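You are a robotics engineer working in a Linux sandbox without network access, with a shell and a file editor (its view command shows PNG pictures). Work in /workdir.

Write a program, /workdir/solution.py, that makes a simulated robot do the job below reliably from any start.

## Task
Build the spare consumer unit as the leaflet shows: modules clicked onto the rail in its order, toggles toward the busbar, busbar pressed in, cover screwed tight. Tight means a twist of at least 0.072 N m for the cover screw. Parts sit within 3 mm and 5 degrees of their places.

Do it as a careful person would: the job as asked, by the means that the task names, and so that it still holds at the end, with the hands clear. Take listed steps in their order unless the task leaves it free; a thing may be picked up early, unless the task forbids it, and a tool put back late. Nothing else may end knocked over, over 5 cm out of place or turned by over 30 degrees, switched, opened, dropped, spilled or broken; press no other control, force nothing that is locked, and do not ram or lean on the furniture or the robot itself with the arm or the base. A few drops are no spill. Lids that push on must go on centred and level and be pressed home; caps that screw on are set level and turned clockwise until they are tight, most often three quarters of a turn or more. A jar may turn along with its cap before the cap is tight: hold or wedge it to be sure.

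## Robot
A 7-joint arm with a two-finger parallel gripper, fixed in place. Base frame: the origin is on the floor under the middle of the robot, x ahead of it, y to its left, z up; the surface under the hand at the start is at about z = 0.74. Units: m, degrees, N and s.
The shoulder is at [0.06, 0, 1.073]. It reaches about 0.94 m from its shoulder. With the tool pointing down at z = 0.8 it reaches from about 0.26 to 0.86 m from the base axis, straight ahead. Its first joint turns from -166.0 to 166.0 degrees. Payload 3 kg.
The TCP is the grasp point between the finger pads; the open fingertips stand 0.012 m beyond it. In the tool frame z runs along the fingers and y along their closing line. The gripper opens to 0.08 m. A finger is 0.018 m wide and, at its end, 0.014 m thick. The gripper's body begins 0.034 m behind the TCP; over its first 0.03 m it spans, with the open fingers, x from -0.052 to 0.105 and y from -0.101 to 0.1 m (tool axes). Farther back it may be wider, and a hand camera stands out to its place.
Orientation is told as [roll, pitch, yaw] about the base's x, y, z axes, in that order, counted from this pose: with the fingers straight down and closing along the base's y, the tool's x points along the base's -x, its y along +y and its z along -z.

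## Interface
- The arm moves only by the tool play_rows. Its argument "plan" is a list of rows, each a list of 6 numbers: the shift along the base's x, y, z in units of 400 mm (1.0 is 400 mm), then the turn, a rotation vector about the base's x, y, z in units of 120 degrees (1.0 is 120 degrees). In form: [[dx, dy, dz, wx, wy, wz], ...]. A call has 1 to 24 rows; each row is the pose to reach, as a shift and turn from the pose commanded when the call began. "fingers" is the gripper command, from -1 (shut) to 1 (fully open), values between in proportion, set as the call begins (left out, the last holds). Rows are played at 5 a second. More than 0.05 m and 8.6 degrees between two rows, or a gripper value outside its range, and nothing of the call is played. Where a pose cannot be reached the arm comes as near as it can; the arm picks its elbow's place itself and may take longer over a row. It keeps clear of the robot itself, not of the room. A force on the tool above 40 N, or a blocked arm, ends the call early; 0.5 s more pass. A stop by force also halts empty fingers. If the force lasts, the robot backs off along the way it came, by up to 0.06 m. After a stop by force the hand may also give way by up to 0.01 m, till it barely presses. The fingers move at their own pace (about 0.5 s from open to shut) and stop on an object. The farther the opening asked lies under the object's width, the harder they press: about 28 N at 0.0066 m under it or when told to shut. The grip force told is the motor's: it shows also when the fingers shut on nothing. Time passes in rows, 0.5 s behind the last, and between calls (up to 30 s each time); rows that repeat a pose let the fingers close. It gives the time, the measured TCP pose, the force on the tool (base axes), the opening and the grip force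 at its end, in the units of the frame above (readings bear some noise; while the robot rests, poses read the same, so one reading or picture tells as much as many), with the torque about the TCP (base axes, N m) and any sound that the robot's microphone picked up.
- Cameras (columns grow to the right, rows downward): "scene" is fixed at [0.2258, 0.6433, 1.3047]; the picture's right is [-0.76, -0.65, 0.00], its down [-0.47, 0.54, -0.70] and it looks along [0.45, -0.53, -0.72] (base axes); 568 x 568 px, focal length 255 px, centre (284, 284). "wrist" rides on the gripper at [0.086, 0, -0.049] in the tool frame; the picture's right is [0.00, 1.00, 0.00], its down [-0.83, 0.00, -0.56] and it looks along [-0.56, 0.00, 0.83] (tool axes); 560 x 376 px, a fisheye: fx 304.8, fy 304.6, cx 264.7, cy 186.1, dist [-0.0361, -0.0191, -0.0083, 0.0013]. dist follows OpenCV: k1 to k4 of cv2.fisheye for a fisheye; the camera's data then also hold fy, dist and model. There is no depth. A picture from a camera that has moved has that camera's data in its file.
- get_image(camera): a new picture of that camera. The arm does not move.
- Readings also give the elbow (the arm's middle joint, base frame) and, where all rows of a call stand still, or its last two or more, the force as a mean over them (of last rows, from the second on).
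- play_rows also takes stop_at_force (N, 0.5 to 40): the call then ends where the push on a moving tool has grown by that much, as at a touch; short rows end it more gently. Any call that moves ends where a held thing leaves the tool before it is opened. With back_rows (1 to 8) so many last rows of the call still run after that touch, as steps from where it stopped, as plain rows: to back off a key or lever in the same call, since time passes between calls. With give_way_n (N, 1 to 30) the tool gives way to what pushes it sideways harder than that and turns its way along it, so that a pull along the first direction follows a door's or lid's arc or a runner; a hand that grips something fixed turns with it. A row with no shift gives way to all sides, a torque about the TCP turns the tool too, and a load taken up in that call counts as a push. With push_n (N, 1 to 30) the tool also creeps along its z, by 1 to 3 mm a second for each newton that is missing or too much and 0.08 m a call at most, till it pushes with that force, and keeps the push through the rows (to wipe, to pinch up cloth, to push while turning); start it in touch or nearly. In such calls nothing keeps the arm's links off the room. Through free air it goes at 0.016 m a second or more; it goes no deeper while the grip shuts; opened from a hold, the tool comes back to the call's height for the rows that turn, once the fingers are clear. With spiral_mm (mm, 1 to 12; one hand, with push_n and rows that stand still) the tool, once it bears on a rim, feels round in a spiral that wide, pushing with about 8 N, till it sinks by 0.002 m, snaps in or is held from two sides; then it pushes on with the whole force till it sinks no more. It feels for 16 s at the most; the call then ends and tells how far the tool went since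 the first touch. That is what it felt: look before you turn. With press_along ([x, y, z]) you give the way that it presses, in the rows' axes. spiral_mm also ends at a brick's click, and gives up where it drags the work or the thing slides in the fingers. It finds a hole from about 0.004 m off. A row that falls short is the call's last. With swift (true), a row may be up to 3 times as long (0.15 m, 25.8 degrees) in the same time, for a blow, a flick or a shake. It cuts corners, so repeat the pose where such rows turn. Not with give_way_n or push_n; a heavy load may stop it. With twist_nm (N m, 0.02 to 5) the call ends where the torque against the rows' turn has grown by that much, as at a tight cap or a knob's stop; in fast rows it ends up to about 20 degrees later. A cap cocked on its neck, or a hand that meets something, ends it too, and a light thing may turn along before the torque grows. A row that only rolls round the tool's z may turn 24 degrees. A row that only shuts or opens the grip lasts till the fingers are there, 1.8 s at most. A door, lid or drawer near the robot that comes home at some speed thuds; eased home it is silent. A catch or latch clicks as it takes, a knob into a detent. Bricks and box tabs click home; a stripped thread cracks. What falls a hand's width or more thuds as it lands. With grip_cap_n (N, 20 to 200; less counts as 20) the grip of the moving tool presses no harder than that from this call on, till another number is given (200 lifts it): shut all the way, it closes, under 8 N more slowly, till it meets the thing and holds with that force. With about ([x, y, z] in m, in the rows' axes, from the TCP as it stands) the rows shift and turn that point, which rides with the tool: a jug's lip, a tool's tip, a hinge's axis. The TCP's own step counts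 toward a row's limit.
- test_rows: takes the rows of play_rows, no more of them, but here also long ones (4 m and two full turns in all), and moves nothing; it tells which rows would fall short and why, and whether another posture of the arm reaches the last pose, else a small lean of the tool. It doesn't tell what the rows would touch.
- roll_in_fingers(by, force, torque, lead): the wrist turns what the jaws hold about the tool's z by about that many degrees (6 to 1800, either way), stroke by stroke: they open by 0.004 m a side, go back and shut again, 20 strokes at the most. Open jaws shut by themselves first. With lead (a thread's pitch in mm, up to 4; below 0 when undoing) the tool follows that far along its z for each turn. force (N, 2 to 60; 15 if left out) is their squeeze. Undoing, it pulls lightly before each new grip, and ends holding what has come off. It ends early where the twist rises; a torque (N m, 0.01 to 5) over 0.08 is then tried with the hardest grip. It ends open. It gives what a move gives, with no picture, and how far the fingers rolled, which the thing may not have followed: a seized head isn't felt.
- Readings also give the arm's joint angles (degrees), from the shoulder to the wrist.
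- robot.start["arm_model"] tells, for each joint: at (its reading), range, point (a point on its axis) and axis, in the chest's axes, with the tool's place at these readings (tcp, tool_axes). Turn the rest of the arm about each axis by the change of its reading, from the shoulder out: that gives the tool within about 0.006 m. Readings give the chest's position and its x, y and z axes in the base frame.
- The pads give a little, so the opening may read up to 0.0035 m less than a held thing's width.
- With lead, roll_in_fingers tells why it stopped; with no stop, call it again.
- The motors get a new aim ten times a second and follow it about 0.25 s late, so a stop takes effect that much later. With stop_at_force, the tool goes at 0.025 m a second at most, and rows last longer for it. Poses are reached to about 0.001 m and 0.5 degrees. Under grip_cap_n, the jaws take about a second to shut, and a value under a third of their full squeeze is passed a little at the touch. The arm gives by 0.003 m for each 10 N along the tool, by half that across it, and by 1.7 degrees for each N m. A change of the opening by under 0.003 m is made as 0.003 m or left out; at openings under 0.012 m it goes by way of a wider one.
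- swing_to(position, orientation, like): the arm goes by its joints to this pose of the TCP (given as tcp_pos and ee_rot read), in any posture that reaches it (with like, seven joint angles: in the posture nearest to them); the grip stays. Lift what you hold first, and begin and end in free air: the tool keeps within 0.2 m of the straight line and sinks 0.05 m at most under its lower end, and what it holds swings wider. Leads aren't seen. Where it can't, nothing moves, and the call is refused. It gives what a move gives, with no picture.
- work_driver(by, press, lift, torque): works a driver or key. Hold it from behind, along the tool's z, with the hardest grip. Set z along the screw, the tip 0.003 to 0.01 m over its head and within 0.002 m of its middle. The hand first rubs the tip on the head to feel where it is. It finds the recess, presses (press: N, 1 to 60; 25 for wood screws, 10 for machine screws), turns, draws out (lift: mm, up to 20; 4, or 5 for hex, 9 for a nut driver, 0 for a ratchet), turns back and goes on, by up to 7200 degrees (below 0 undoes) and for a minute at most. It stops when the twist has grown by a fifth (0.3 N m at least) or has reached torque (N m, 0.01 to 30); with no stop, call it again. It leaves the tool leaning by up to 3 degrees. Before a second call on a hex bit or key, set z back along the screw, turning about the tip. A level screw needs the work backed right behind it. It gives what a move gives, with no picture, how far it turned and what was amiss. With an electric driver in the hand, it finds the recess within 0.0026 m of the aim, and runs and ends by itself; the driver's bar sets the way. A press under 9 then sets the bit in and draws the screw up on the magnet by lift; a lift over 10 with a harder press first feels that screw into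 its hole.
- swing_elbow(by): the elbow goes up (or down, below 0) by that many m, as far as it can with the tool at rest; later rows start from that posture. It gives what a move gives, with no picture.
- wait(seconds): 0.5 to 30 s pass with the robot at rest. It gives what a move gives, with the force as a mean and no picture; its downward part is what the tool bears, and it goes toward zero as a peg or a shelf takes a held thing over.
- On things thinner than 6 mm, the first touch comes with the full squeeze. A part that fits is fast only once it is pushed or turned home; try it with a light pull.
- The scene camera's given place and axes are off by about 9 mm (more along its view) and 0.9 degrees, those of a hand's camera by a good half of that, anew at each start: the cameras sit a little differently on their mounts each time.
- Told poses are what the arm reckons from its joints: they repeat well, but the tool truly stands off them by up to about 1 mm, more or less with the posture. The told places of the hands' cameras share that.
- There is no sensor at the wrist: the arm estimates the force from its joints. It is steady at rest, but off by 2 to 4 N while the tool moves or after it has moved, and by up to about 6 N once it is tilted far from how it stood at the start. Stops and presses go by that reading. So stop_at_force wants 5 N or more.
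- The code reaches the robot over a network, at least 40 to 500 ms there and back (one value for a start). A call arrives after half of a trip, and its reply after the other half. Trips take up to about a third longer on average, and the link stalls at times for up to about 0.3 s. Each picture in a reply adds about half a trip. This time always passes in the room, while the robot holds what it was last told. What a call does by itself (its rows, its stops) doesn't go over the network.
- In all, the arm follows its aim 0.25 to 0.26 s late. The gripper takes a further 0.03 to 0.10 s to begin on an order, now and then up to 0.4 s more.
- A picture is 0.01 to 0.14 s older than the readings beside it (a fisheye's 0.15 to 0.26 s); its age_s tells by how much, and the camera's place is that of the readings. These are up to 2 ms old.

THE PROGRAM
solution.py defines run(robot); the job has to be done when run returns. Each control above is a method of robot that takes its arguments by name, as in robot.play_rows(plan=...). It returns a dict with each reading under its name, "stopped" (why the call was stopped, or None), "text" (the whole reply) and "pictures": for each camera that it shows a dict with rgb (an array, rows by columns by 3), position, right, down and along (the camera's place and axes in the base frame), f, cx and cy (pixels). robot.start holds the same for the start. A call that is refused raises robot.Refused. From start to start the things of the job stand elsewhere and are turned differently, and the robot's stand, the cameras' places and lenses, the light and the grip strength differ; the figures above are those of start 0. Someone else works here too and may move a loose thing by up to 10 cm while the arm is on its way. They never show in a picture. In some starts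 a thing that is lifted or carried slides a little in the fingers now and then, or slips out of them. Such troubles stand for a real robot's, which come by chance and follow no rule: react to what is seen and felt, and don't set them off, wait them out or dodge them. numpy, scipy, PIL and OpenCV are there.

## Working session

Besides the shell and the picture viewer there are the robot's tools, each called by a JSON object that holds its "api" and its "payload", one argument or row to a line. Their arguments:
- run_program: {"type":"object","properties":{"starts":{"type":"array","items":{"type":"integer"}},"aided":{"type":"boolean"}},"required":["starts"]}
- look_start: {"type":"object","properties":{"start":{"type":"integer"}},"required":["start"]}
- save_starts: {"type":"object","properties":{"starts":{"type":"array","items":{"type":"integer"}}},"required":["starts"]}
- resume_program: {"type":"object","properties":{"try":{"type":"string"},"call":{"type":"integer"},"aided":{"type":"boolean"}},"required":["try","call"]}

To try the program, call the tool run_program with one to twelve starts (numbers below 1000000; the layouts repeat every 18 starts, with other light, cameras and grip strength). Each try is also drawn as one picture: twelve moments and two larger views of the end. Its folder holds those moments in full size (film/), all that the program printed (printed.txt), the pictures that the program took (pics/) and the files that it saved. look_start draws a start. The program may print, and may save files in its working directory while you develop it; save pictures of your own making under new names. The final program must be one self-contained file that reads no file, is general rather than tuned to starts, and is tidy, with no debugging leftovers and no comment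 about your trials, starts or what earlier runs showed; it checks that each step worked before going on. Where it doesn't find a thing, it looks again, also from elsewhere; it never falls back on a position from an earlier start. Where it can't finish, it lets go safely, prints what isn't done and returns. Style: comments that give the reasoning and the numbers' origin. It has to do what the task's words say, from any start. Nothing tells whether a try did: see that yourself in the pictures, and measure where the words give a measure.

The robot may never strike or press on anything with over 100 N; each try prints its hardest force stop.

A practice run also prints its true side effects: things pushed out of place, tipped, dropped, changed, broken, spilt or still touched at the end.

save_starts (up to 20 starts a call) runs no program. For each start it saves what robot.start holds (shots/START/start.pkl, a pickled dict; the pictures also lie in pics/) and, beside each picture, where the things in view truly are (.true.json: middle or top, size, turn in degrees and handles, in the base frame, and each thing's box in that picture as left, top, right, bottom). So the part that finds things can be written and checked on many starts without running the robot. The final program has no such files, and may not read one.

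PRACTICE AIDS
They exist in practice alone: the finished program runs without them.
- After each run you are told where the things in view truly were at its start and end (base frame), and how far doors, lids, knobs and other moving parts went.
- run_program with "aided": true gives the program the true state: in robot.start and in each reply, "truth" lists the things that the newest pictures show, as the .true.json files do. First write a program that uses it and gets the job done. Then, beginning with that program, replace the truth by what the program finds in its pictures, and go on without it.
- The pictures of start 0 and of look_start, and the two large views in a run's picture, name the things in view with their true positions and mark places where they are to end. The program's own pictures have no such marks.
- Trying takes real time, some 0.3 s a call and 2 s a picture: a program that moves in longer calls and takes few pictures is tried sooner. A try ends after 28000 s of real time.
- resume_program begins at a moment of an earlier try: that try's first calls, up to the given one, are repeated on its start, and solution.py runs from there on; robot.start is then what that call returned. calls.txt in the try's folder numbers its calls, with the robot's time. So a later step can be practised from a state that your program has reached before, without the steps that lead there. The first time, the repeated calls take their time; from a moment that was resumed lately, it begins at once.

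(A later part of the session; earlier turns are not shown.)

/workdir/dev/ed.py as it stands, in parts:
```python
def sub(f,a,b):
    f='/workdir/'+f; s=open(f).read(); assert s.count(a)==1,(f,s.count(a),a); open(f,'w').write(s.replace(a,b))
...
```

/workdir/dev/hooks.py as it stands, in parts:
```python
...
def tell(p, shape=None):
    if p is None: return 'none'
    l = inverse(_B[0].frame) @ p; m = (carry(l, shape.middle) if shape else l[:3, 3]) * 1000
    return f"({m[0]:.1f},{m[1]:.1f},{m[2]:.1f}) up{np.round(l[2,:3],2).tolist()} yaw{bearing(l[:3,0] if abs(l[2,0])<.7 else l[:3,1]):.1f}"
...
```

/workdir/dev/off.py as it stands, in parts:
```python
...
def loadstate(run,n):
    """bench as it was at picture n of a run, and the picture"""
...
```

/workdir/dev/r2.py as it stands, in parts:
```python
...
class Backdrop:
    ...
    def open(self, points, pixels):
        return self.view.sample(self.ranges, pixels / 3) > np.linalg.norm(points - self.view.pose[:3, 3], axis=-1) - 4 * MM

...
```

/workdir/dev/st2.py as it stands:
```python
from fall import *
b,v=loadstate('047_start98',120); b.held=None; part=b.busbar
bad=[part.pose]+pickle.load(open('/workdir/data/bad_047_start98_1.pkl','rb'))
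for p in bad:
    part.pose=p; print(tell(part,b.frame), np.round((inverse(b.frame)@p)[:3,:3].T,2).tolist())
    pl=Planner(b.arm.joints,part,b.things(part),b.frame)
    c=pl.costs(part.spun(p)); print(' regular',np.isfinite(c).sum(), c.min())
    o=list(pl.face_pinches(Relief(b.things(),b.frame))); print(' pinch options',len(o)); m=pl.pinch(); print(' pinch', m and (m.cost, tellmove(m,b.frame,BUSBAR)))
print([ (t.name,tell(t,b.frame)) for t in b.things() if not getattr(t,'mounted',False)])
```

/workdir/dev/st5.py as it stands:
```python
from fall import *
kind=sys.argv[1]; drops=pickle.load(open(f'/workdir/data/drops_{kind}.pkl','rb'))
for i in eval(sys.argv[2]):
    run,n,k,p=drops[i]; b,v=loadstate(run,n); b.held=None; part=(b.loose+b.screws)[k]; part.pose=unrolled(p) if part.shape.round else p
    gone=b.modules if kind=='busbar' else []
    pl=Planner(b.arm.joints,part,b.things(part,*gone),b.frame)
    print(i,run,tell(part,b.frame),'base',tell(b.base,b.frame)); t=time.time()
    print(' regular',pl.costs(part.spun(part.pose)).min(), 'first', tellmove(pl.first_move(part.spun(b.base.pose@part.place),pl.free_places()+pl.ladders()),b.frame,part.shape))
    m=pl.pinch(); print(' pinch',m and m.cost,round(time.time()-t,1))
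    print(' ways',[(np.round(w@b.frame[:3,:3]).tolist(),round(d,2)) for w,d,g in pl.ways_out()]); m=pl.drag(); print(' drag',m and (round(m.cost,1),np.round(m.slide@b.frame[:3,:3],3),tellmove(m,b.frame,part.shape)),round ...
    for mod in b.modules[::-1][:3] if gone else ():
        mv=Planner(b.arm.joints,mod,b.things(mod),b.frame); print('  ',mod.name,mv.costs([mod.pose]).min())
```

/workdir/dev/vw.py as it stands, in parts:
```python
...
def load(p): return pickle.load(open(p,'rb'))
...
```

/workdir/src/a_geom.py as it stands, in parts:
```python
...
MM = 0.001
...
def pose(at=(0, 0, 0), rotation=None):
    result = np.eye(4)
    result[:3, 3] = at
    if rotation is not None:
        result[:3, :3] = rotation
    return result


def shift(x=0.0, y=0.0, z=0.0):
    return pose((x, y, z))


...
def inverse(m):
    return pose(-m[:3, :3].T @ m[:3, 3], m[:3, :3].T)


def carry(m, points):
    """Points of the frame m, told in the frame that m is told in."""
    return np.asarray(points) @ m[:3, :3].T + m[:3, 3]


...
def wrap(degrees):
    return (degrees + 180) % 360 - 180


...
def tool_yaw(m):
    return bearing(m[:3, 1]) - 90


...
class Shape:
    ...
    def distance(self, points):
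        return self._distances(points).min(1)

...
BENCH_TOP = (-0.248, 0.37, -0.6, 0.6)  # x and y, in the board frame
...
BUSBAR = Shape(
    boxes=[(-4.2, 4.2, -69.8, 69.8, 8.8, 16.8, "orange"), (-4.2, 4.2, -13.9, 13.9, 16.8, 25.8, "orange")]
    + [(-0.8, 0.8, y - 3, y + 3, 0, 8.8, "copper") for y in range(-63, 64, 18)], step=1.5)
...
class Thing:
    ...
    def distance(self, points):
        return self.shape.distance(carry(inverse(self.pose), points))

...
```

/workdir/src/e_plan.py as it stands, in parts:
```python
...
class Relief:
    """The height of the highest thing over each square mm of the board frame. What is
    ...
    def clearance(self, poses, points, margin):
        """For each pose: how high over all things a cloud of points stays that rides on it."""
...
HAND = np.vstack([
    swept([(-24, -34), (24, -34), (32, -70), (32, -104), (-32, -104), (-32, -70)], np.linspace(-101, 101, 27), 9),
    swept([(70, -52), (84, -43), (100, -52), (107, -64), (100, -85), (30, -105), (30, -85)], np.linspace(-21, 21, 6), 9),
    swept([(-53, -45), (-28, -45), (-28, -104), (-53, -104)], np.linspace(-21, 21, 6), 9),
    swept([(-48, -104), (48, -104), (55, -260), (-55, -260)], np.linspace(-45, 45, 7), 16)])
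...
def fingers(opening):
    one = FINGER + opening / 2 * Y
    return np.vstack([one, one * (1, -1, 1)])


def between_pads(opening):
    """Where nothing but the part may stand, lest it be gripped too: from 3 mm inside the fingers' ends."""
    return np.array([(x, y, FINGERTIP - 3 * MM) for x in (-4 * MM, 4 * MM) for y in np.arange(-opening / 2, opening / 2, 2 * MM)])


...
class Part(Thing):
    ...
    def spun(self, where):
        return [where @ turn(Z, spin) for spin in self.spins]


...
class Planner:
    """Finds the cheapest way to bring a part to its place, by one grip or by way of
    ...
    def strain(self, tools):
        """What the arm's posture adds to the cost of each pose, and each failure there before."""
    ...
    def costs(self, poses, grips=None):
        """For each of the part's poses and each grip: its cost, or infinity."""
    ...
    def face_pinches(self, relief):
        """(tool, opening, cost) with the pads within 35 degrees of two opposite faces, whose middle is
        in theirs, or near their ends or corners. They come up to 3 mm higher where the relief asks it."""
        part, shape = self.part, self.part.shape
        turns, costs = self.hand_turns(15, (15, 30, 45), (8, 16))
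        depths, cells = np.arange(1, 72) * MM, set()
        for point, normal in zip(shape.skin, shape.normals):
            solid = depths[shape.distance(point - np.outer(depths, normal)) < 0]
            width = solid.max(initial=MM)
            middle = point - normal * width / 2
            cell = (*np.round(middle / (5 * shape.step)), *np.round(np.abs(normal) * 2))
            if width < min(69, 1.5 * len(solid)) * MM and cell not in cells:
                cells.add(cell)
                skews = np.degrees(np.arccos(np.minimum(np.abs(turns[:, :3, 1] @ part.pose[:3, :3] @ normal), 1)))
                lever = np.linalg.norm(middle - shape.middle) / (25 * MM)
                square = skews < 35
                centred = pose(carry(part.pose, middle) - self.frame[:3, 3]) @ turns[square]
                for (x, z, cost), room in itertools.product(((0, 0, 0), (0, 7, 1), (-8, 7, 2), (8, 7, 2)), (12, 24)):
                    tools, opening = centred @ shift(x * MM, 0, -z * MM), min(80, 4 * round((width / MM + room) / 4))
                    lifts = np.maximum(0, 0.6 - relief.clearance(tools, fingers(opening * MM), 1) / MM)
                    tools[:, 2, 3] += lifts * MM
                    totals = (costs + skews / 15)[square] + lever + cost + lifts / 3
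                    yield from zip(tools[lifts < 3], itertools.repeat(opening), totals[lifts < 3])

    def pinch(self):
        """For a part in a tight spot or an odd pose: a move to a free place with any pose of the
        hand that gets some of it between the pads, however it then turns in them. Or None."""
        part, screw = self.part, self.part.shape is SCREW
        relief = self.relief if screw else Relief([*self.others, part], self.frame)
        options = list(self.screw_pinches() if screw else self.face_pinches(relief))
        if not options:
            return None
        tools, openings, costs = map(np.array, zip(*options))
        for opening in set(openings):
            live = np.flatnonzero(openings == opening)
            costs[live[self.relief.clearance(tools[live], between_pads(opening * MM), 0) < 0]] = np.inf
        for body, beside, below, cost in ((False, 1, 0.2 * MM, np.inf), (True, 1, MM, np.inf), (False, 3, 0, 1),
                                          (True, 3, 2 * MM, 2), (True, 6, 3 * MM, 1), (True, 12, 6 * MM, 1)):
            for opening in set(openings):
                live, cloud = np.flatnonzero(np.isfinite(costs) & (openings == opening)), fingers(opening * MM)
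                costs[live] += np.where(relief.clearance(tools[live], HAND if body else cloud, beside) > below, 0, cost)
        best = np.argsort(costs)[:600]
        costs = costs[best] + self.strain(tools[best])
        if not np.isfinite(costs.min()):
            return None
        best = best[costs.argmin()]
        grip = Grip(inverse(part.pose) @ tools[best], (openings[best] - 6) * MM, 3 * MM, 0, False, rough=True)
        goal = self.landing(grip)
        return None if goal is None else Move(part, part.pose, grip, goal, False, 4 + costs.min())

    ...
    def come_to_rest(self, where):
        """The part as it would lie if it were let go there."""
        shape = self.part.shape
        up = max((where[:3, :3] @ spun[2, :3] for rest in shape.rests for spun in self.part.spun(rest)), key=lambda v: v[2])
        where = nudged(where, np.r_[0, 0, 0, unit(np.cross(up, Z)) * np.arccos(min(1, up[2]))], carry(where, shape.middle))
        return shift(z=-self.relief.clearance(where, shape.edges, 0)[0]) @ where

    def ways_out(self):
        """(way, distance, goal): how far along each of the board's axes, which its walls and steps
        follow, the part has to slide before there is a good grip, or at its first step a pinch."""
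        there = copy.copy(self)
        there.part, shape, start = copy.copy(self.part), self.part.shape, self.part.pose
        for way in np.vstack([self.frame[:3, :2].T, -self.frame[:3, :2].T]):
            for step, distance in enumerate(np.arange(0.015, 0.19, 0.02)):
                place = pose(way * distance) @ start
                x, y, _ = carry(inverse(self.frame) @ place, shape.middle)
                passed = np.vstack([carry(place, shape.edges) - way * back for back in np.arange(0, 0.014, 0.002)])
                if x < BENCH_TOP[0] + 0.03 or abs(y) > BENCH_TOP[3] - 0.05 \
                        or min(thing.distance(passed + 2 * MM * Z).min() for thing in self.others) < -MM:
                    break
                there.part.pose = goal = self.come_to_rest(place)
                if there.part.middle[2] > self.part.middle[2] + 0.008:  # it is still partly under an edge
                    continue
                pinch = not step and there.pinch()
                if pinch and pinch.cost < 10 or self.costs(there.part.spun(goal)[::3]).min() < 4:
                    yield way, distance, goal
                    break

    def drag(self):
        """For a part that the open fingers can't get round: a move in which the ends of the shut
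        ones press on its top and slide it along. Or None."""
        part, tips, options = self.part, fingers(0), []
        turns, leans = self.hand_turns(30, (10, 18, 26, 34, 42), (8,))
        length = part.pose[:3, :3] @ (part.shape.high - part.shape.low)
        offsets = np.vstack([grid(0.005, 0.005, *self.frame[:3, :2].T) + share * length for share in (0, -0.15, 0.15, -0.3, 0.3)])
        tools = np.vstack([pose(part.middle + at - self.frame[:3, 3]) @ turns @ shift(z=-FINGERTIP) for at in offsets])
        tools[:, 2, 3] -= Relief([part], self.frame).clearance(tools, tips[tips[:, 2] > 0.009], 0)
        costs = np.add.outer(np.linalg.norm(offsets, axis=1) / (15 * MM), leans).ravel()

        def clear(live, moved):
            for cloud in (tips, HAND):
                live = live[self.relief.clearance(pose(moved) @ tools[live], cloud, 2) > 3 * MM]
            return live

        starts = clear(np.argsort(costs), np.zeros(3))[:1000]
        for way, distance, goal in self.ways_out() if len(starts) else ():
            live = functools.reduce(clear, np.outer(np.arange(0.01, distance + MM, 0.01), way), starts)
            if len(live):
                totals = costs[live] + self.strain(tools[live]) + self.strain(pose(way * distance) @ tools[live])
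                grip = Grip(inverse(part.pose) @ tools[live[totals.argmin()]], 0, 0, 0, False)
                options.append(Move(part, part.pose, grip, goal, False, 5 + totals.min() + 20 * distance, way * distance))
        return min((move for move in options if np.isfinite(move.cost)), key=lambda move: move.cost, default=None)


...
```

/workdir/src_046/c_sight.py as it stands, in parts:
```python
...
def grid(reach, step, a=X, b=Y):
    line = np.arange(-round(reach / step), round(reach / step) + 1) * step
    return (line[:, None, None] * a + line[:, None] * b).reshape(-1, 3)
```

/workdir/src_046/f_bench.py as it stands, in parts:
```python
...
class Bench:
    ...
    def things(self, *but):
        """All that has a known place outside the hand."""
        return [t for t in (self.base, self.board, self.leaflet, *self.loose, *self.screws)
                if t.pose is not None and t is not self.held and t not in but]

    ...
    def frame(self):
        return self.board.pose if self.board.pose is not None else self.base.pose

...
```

```bash
cd /workdir; cat > /tmp/e1.py <<'EOF'
from ed import *
f='src/e_plan.py'
s=open(f).read(); a=s.index('        depths, cells = np.arange(1, 72) * MM, set()'); z=s.index('    def pinch(')
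s=s[:a]+'''        depths, cells = np.arange(1, 72) * MM, collections.defaultdict(list)
        for point, normal in zip(shape.skin, shape.normals):
            solid = depths[shape.distance(point - np.outer(depths, normal)) < 0]
            width = solid.max(initial=MM)
            middle = point - normal * width / 2
            if width < min(69, 1.5 * len(solid)) * MM:
                cells[(*np.round(middle / (5 * shape.step)), *np.round(np.abs(normal) * 2))].append((middle, normal, width))
        for middles, normals, widths in (zip(*cell) for cell in cells.values()):
            middle = np.mean(middles, 0)
            skews = np.degrees(np.arccos(np.minimum(np.abs(turns[:, :3, 1] @ part.pose[:3, :3] @ normals[0]), 1)))
            centred = pose(carry(part.pose, middle) - self.frame[:3, 3]) @ turns[skews < 35]
            odds = (costs + skews / 15)[skews < 35] + np.linalg.norm(middle - shape.middle) / (25 * MM)
            for (x, z, cost), room in itertools.product(((0, 0, 0), (0, 7, 1), (-7, 7, 2), (7, 7, 2)), (12, 24)):
                tools, opening = centred @ shift(x * MM, 0, -z * MM), min(80, 4 * round((max(widths) / MM + room) / 4))
                lifts = np.maximum(0, 0.6 - relief.clearance(tools, fingers(opening * MM), 1) / MM)
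                tools[:, 2, 3] += lifts * MM
                yield from zip(tools[lifts < 3], itertools.repeat(opening), (odds + cost + lifts / 3)[lifts < 3])

'''+s[z:]
open(f,'w').write(s)
EOF
PYTHONPATH=dev python3 /tmp/e1.py; export OMP_NUM_THREADS=1
./o st5.py busbar "[9,0,1,10,14]" | grep -v "breaker\|blank" & ./o st2.py | head -4;  ./o st5.py busbar "[7,15,17]" | grep -v "breaker\|blank"; wait
```

```text
9 044_start88 (-57.6,22.1,8.1) up[1.0, 0.0, 0.0] yaw88 base (0.8,0.6,34.5) up[0.0, 0.0, 1.0] yaw-0
 regular inf first None
 pinch None 3.5
 ways []
 drag None 10.8
0 047_start102 (-57.9,8.1,8.1) up[1.0, 0.0, 0.0] yaw89 base (0.6,0.7,34.5) up[-0.0, 0.0, 1.0] yaw0
 regular inf first None
 pinch None 2.3
 ways [([1.0, -0.0, -0.0], np.float64(0.02))]
 drag (np.float64(5.3), array([ 0.015, -0.   , -0.   ]), '(-57.9,8.1,8.1) up[1.0, 0.0, 0.0] yaw89 tool yaw 0 pitch 0 -> (-42.9,8.1,8.1) up[1.0, 0.0, 0.0] yaw89 tool yaw -0 pitch -0 w0 ') 11.8
1 047_start110 (-58.9,11.2,8.1) up[1.0, -0.0, 0.0] yaw89 base (-0.1,0.2,34.4) up[0.0, -0.0, 1.0] yaw-0
 regular inf first None
 pinch None 2.7
 ways []
 drag None 8.4
10 047_start102 (-55.5,7.1,8.1) up[-1.0, 0.0, 0.0] yaw88 base (0.6,0.7,34.5) up[-0.0, 0.0, 1.0] yaw0
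 regular inf first None
 pinch None 2.5
 ways []
 drag None 8.1
14 047_start100 (-53.9,9.3,9.1) up[0.95, -0.0, 0.3] yaw89 base (-0.0,0.4,34.5) up[-0.0, 0.0, 1.0] yaw0
 regular inf first None
 pinch None 2.1
 ways []
 drag None 20.8
(-204.6,301.8,-2.5) up[-0.9, 0.0, -0.44] yaw-90 [[0.44, -0.0, -0.9], [0.0, -1.0, 0.0], [-0.9, -0.0, -0.44]]
 regular 0 inf
 pinch options 416
 pinch (np.float64(10.074947902689898), '(-204.6,301.8,-2.5) up[-0.9, 0.0, -0.44] yaw-90 tool yaw 90 pitch -0 -> (-150.0,140.0,8.4) up[-0.98, 0.0, -0.18] yaw-120 tool yaw 60 pitch 0 w22 ')
7 044_start79 (-104.3,28.9,4.2) up[-1.0, -0.0, 0.0] yaw80 base (0.6,0.4,34.4) up[0.0, -0.0, 1.0] yaw-0
 regular inf first None
 pinch None 3.7
 ways [([0.0, 1.0, -0.0], np.float64(0.12)), ([-0.0, -1.0, 0.0], np.float64(0.14))]
 drag (np.float64(7.3), array([-0.   ,  0.115, -0.   ]), '(-104.3,28.9,4.2) up[-1.0, -0.0, 0.0] yaw80 tool yaw -180 pitch 0 -> (-104.3,143.9,4.2) up[-1.0, 0.0, -0.0] yaw80 tool yaw 180 pitch -0 w0 ') 22.6
15 047_start105 (-95.3,-1.7,4.2) up[-1.0, 0.0, 0.0] yaw85 base (-0.2,0.4,34.5) up[-0.0, -0.0, 1.0] yaw-0
 regular inf first None
 pinch None 2.3
 ways [([-0.0, 1.0, 0.0], np.float64(0.14)), ([-1.0, 0.0, 0.0], np.float64(0.02))]
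 drag (np.float64(5.3), array([-0.015,  0.   ,  0.   ]), '(-95.3,-1.7,4.2) up[-1.0, 0.0, 0.0] yaw85 tool yaw -180 pitch 0 -> (-110.3,-1.7,4.2) up[-1.0, -0.0, -0.0] yaw85 tool yaw 180 pitch -0 w0 ') 23.2
17 044_start79 (-111.9,-15.0,4.2) up[-1.0, -0.0, 0.0] yaw102 base (0.6,0.4,34.4) up[0.0, -0.0, 1.0] yaw-0
 regular inf first None
 pinch 13.010356216032804 3.9
 ways [([0.0, 1.0, -0.0], np.float64(0.02))]
 drag (np.float64(5.3), array([-0.   ,  0.015, -0.   ]), '(-111.9,-15.0,4.2) up[-1.0, -0.0, 0.0] yaw102 tool yaw 30 pitch -0 -> (-111.9,-0.0,4.2) up[-1.0, 0.0, -0.0] yaw102 tool yaw 30 pitch 0 w0 ') 18.6
```

```bash
cd /workdir; cat > dev/st6.py <<'EOF'
from fall import *
drops=pickle.load(open(f'/workdir/data/drops_busbar.pkl','rb'))
for i,dx in ((10,0),(1,.015)):
    run,n,k,p=drops[i]; b,v=loadstate(run,n); b.held=None; part=b.busbar
    part.pose=pose(dx*b.frame[:3,0])@p
    pl=Planner(b.arm.joints,part,b.things(part,*b.modules),b.frame); part.pose=pl.come_to_rest(part.pose)
    R=Relief([*pl.others,part],b.frame); print(i,tell(part,b.frame))
    for t,o,c in sorted(pl.face_pinches(R),key=lambda x:x[2])[:8]:
        l=inverse(b.frame)@t; print(np.round(l[:3,3]*1e3,1),round(wrap(tool_yaw(l))),np.round(l[2,:3],2),o,round(c,1),R.clearance(t,fingers(o*MM),1),R.clearance(t,HAND,1),pl.relief.clearance(t,between_pads(o*MM),0),pl.strain(t[None]))
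s=BUSBAR; k=np.abs(s.normals[:,1])>.9; print(np.round(s.skin[k&(np.abs(s.skin[:,1])<.015)&(s.skin[:,2]>.016)]*1e3,1))
EOF
export OMP_NUM_THREADS=1; ./o st6.py
```

```text
10 (-55.5,7.1,42.6) up[-1.0, 0.0, -0.0] yaw88
[-52.3  -1.   42.6] 90 [ 0.  0. -1.] 48 0.5 [0.019] [0.02979999] [-0.0085] [0.]
[-52.3  -1.   42.6] -90 [-0. -0. -1.] 48 0.5 [0.019] [0.02979999] [-0.0085] [7.88]
[-51.7  14.8  42.6] 90 [ 0.  0. -1.] 48 0.5 [0.019] [0.02979999] [-0.0085] [0.]
[-51.7  14.8  42.6] -90 [-0. -0. -1.] 48 0.5 [0.019] [0.02660001] [-0.0085] [7.88]
[-52.3  -1.   42.6] 90 [ 0.26  0.   -0.97] 48 1.0 [0.01708975] [0.02242982] [-0.00921838] [0.]
[-52.3  -1.   42.6] 90 [-0.26  0.   -0.97] 48 1.0 [0.01708975] [-0.00105376] [-0.00921838] [0.]
[-52.3  -1.   42.6] -90 [ 0.26 -0.   -0.97] 48 1.0 [0.01708975] [0.02242982] [-0.00921838] [0.]
[-52.3  -1.   42.6] -90 [-0.26 -0.   -0.97] 48 1.0 [0.01708975] [0.00383593] [-0.00921838] [7.88]
1 (-43.9,11.2,8.1) up[1.0, -0.0, 0.0] yaw89
[-59.3  11.4  16.8] 180 [ 0. -0. -1.] 40 3.0 [0.0006] [-0.01719999] [0.0036] [0.]
[-59.3  11.4  16.8] 180 [ 0. -0. -1.] 52 3.0 [0.0006] [-0.01719999] [0.0036] [0.]
[-59.3  11.4  16.8] 0 [-0.  0. -1.] 40 3.0 [0.0006] [-0.01719999] [0.0036] [0.]
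[-59.3  11.4  16.8] 0 [-0.  0. -1.] 52 3.0 [0.0006] [-0.01719999] [0.0036] [0.]
[-57.2  11.4  18.7] 180 [-0.26 -0.   -0.97] 40 3.6 [0.0006] [-0.01230715] [0.00479187] [0.]
[-57.2  11.4  18.7] 180 [-0.26 -0.   -0.97] 52 3.6 [0.0006] [-0.01230715] [0.00479187] [0.]
[-57.2  11.4  18.7] 0 [ 0.26  0.   -0.97] 40 3.6 [0.0006] [-0.01230715] [0.00479187] [0.]
[-57.2  11.4  18.7] 0 [ 0.26  0.   -0.97] 52 3.6 [0.0006] [-0.01230715] [0.00479187] [0.]
[[ -2.1 -13.9  19. ]
 [  2.1 -13.9  19. ]
 [ -2.1 -13.9  23.6]
 [  2.1 -13.9  23.6]
 [ -2.1  13.9  19. ]
 [  2.1  13.9  19. ]
 [ -2.1  13.9  23.6]
 [  2.1  13.9  23.6]]
```

```bash
cd /workdir; cat > /tmp/e1.py <<'EOF'
from ed import *
f='src/e_plan.py'
sub(f,'''        """(way, distance, goal): how far along each of the board's axes, which its walls and steps
        follow, the part has to slide before there is a good grip, or at its first step a pinch."""
''','''        """(steps, goal) for each of eight directions: the steps by which the part has to slide before
        there is a good grip for it. After the first step, a fair pinch will do."""
''')
s=open(f).read(); a=s.index("        for way in np.vstack([self.frame[:3, :2].T"); z=s.index('    def drag(')
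s=s[:a]+'''        for step in filter(np.any, grid(0.015, 0.015, *self.frame[:3, :2].T)):
            for count in range(1, 12):
                place = pose(step * count) @ start
                x, y, _ = carry(inverse(self.frame) @ place, shape.middle)
                passed = np.vstack([carry(place, shape.edges[::3]) - step * back + 2 * MM * Z for back in np.arange(0, 0.9, 0.1)])
                if x < BENCH_TOP[0] + 0.03 or abs(y) > BENCH_TOP[3] - 0.05 \\
                        or min(thing.distance(passed).min() for thing in self.others) < -MM:
                    break
                there.part.pose = goal = self.come_to_rest(place)
                if there.part.middle[2] < self.part.middle[2] + 0.008 and (  # else it is partly under an edge
                        self.costs(there.part.spun(goal)[::3]).min() < 4
                        or count == 1 and (pinch := there.pinch()) and pinch.cost < 12):
                    yield np.outer(range(1, count + 1), step), goal
                    break

'''+s[z:]
open(f,'w').write(s)
sub(f,'''        for way, distance, goal in self.ways_out() if len(starts) else ():
            live = functools.reduce(clear, np.outer(np.arange(0.01, distance + MM, 0.01), way), starts)
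''','''        for steps, goal in self.ways_out() if len(starts) else ():
            live = functools.reduce(clear, steps, starts)
''')
sub(f,"self.strain(pose(way * distance) @ tools[live])","self.strain(pose(steps[-1]) @ tools[live])")
sub(f,"5 + totals.min() + 20 * distance, way * distance))","5 + totals.min() + 20 * np.linalg.norm(steps[-1]), steps[-1]))")
sub('dev/st5.py',"""print(' ways',[(np.round(w@b.frame[:3,:3]).tolist(),round(d,2)) for w,d,g in pl.ways_out()]); ""","")
sub('dev/st6.py',"; part.pose=pl.come_to_rest(part.pose)",""); sub('dev/st6.py',"((10,0),(1,.015))","((10,0),(14,0))")
EOF
PYTHONPATH=dev python3 /tmp/e1.py; export OMP_NUM_THREADS=1
./o st5.py busbar "[9,1,10,14]" | grep -v "breaker\|blank" & ./o st6.py | head -18;  ./o st5.py screw "[28,33]"; wait
```

```text
10 (-55.5,7.1,8.1) up[-1.0, 0.0, 0.0] yaw88
[-59.3  34.2  16.8] 90 [ 0.  0. -1.] 40 2.8 [0.0006] [0.009] [-0.0343] [0.]
[-59.3  34.2  16.8] -90 [-0. -0. -1.] 40 2.8 [0.0006] [-0.0082] [-0.0343] [7.88]
[-61.6 -19.7  16.8] 90 [ 0.  0. -1.] 28 2.8 [0.0006] [-0.0022] [-0.0343] [0.]
[-61.6 -19.7  16.8] -90 [-0. -0. -1.] 28 2.8 [0.0006] [0.018] [-0.0343] [7.88]
[-61.6 -19.7  16.8] 90 [ 0.  0. -1.] 40 2.8 [0.0006] [-0.0022] [-0.0343] [0.]
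[-61.6 -19.7  16.8] -90 [-0. -0. -1.] 40 2.8 [0.0006] [0.018] [-0.0343] [7.88]
[-61.6 -19.7  16.8] 75 [ 0.  0. -1.] 40 3.5 [0.0006] [-0.0052] [-0.0343] [0.]
[-61.6 -19.7  16.8] -105 [-0. -0. -1.] 40 3.5 [0.0006] [0.009] [-0.0343] [7.88]
14 (-53.9,9.3,9.1) up[0.95, -0.0, 0.3] yaw89
[-58.2   9.4  17.5] 90 [-0.  0. -1.] 40 2.4 [0.00128678] [0.00968678] [-0.03361322] [0.]
[-58.2   9.4  17.5] -90 [ 0. -0. -1.] 40 2.4 [0.00128678] [0.00748678] [-0.03361322] [7.88]
[-57.3   1.5  17.2] 90 [-0.  0. -1.] 48 2.5 [0.00099045] [0.00939045] [-0.03390955] [0.]
[-57.3   1.5  17.2] -90 [ 0. -0. -1.] 48 2.5 [0.00099045] [0.00939045] [-0.03390955] [7.88]
[-57.1  17.2  17.2] 90 [-0.  0. -1.] 48 2.5 [0.00098963] [0.00938963] [-0.03391037] [0.]
[-57.1  17.2  17.2] -90 [ 0. -0. -1.] 48 2.5 [0.00098963] [-0.00181037] [-0.03391037] [7.88]
[-58.2  11.2  18.7] 90 [ 0.26  0.   -0.97] 40 3.3 [0.0006] [0.00354008] [-0.03310813] [0.]
[-58.2   7.6  18.7] 90 [-0.26  0.   -0.97] 40 3.3 [0.0006] [-0.01516413] [-0.03310813] [0.]
28 044_start86 (-51.2,139.0,3.6) up[-0.0, 0.99, 0.14] yaw25 base (-0.0,0.5,34.5) up[-0.0, 0.0, 1.0] yaw0
 regular inf first None
 pinch None 1.0
 drag (np.float64(6.2), array([-0.   ,  0.015,  0.   ]), '(-51.2,139.0,3.6) up[-0.0, 0.99, 0.14] yaw25 tool yaw 90 pitch 18 -> (-51.2,154.0,3.7) up[-0.0, 0.99, 0.16] yaw25 tool yaw 90 pitch 19 w0 ') 10.6
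33 047_start96 (-86.9,-59.9,3.6) up[0.0, 0.99, 0.14] yaw123 base (0.5,0.4,34.5) up[0.0, 0.0, 1.0] yaw0
 regular inf first None
 pinch None 1.3
 drag (np.float64(6.4), array([-0.015, -0.015,  0.   ]), '(-86.9,-59.9,3.6) up[0.0, 0.99, 0.14] yaw123 tool yaw -180 pitch 18 -> (-101.9,-74.9,3.7) up[0.0, 0.99, 0.16] yaw123 tool yaw -180 pitch 19 w0 ') 10.8
9 044_start88 (-57.6,22.1,8.1) up[1.0, 0.0, 0.0] yaw88 base (0.8,0.6,34.5) up[0.0, 0.0, 1.0] yaw-0
 regular inf first None
 pinch None 3.9
 drag None 13.6
1 047_start110 (-58.9,11.2,8.1) up[1.0, -0.0, 0.0] yaw89 base (-0.1,0.2,34.4) up[0.0, -0.0, 1.0] yaw-0
 regular inf first None
 pinch None 2.7
 drag (np.float64(5.8), array([ 0.015, -0.015, -0.   ]), '(-58.9,11.2,8.1) up[1.0, -0.0, 0.0] yaw89 tool yaw 180 pitch 0 -> (-43.9,-3.8,8.1) up[1.0, -0.0, 0.0] yaw89 tool yaw 180 pitch 0 w0 ') 9.8
10 047_start102 (-55.5,7.1,8.1) up[-1.0, 0.0, 0.0] yaw88 base (0.6,0.7,34.5) up[-0.0, 0.0, 1.0] yaw0
 regular inf first None
 pinch None 2.8
 drag None 9.9
14 047_start100 (-53.9,9.3,9.1) up[0.95, -0.0, 0.3] yaw89 base (-0.0,0.4,34.5) up[-0.0, 0.0, 1.0] yaw0
 regular inf first None
 pinch None 2.3
 drag (np.float64(5.3), array([ 0.015,  0.   , -0.   ]), '(-53.9,9.3,9.1) up[0.95, -0.0, 0.3] yaw89 tool yaw 0 pitch -0 -> (-38.9,9.3,8.1) up[1.0, -0.0, 0.0] yaw89 tool yaw -0 pitch -18 w0 ') 15.0
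```

```bash
cd /workdir && ls && wc -l src/*.py && cat build.sh && cat dev/t15.py && diff -rq src src_046
```

```text
build.sh
data
dev
lg
o
pics
runs
shots
solution.py
src
src_034
src_036
src_038
src_040
src_041
src_046
src_old1
start0
   320 src/a_geom.py
   192 src/b_arm.py
   266 src/c_sight.py
   447 src/d_find.py
   495 src/e_plan.py
   363 src/f_bench.py
   277 src/g_hand.py
   188 src/h_driver.py
   278 src/i_job.py
    11 src/j_run.py
  2837 total
#!/bin/bash
cd /workdir; cat src/[a-z]_*.py "$@" > solution.py; python3 -c "import ast;ast.parse(open('solution.py').read())"


def run(robot):
    arm, b, hand = resume(robot, '044_start92', 116)
    job = Job(hand); arm.heard['snap'] = 9
    b.busbar.failures.append(np.eye(4))
    job.attempt(job.mount_next)
    print('mounted', b.busbar.mounted)
Files src/a_geom.py and src_046/a_geom.py differ
Files src/e_plan.py and src_046/e_plan.py differ
Files src/g_hand.py and src_046/g_hand.py differ
```

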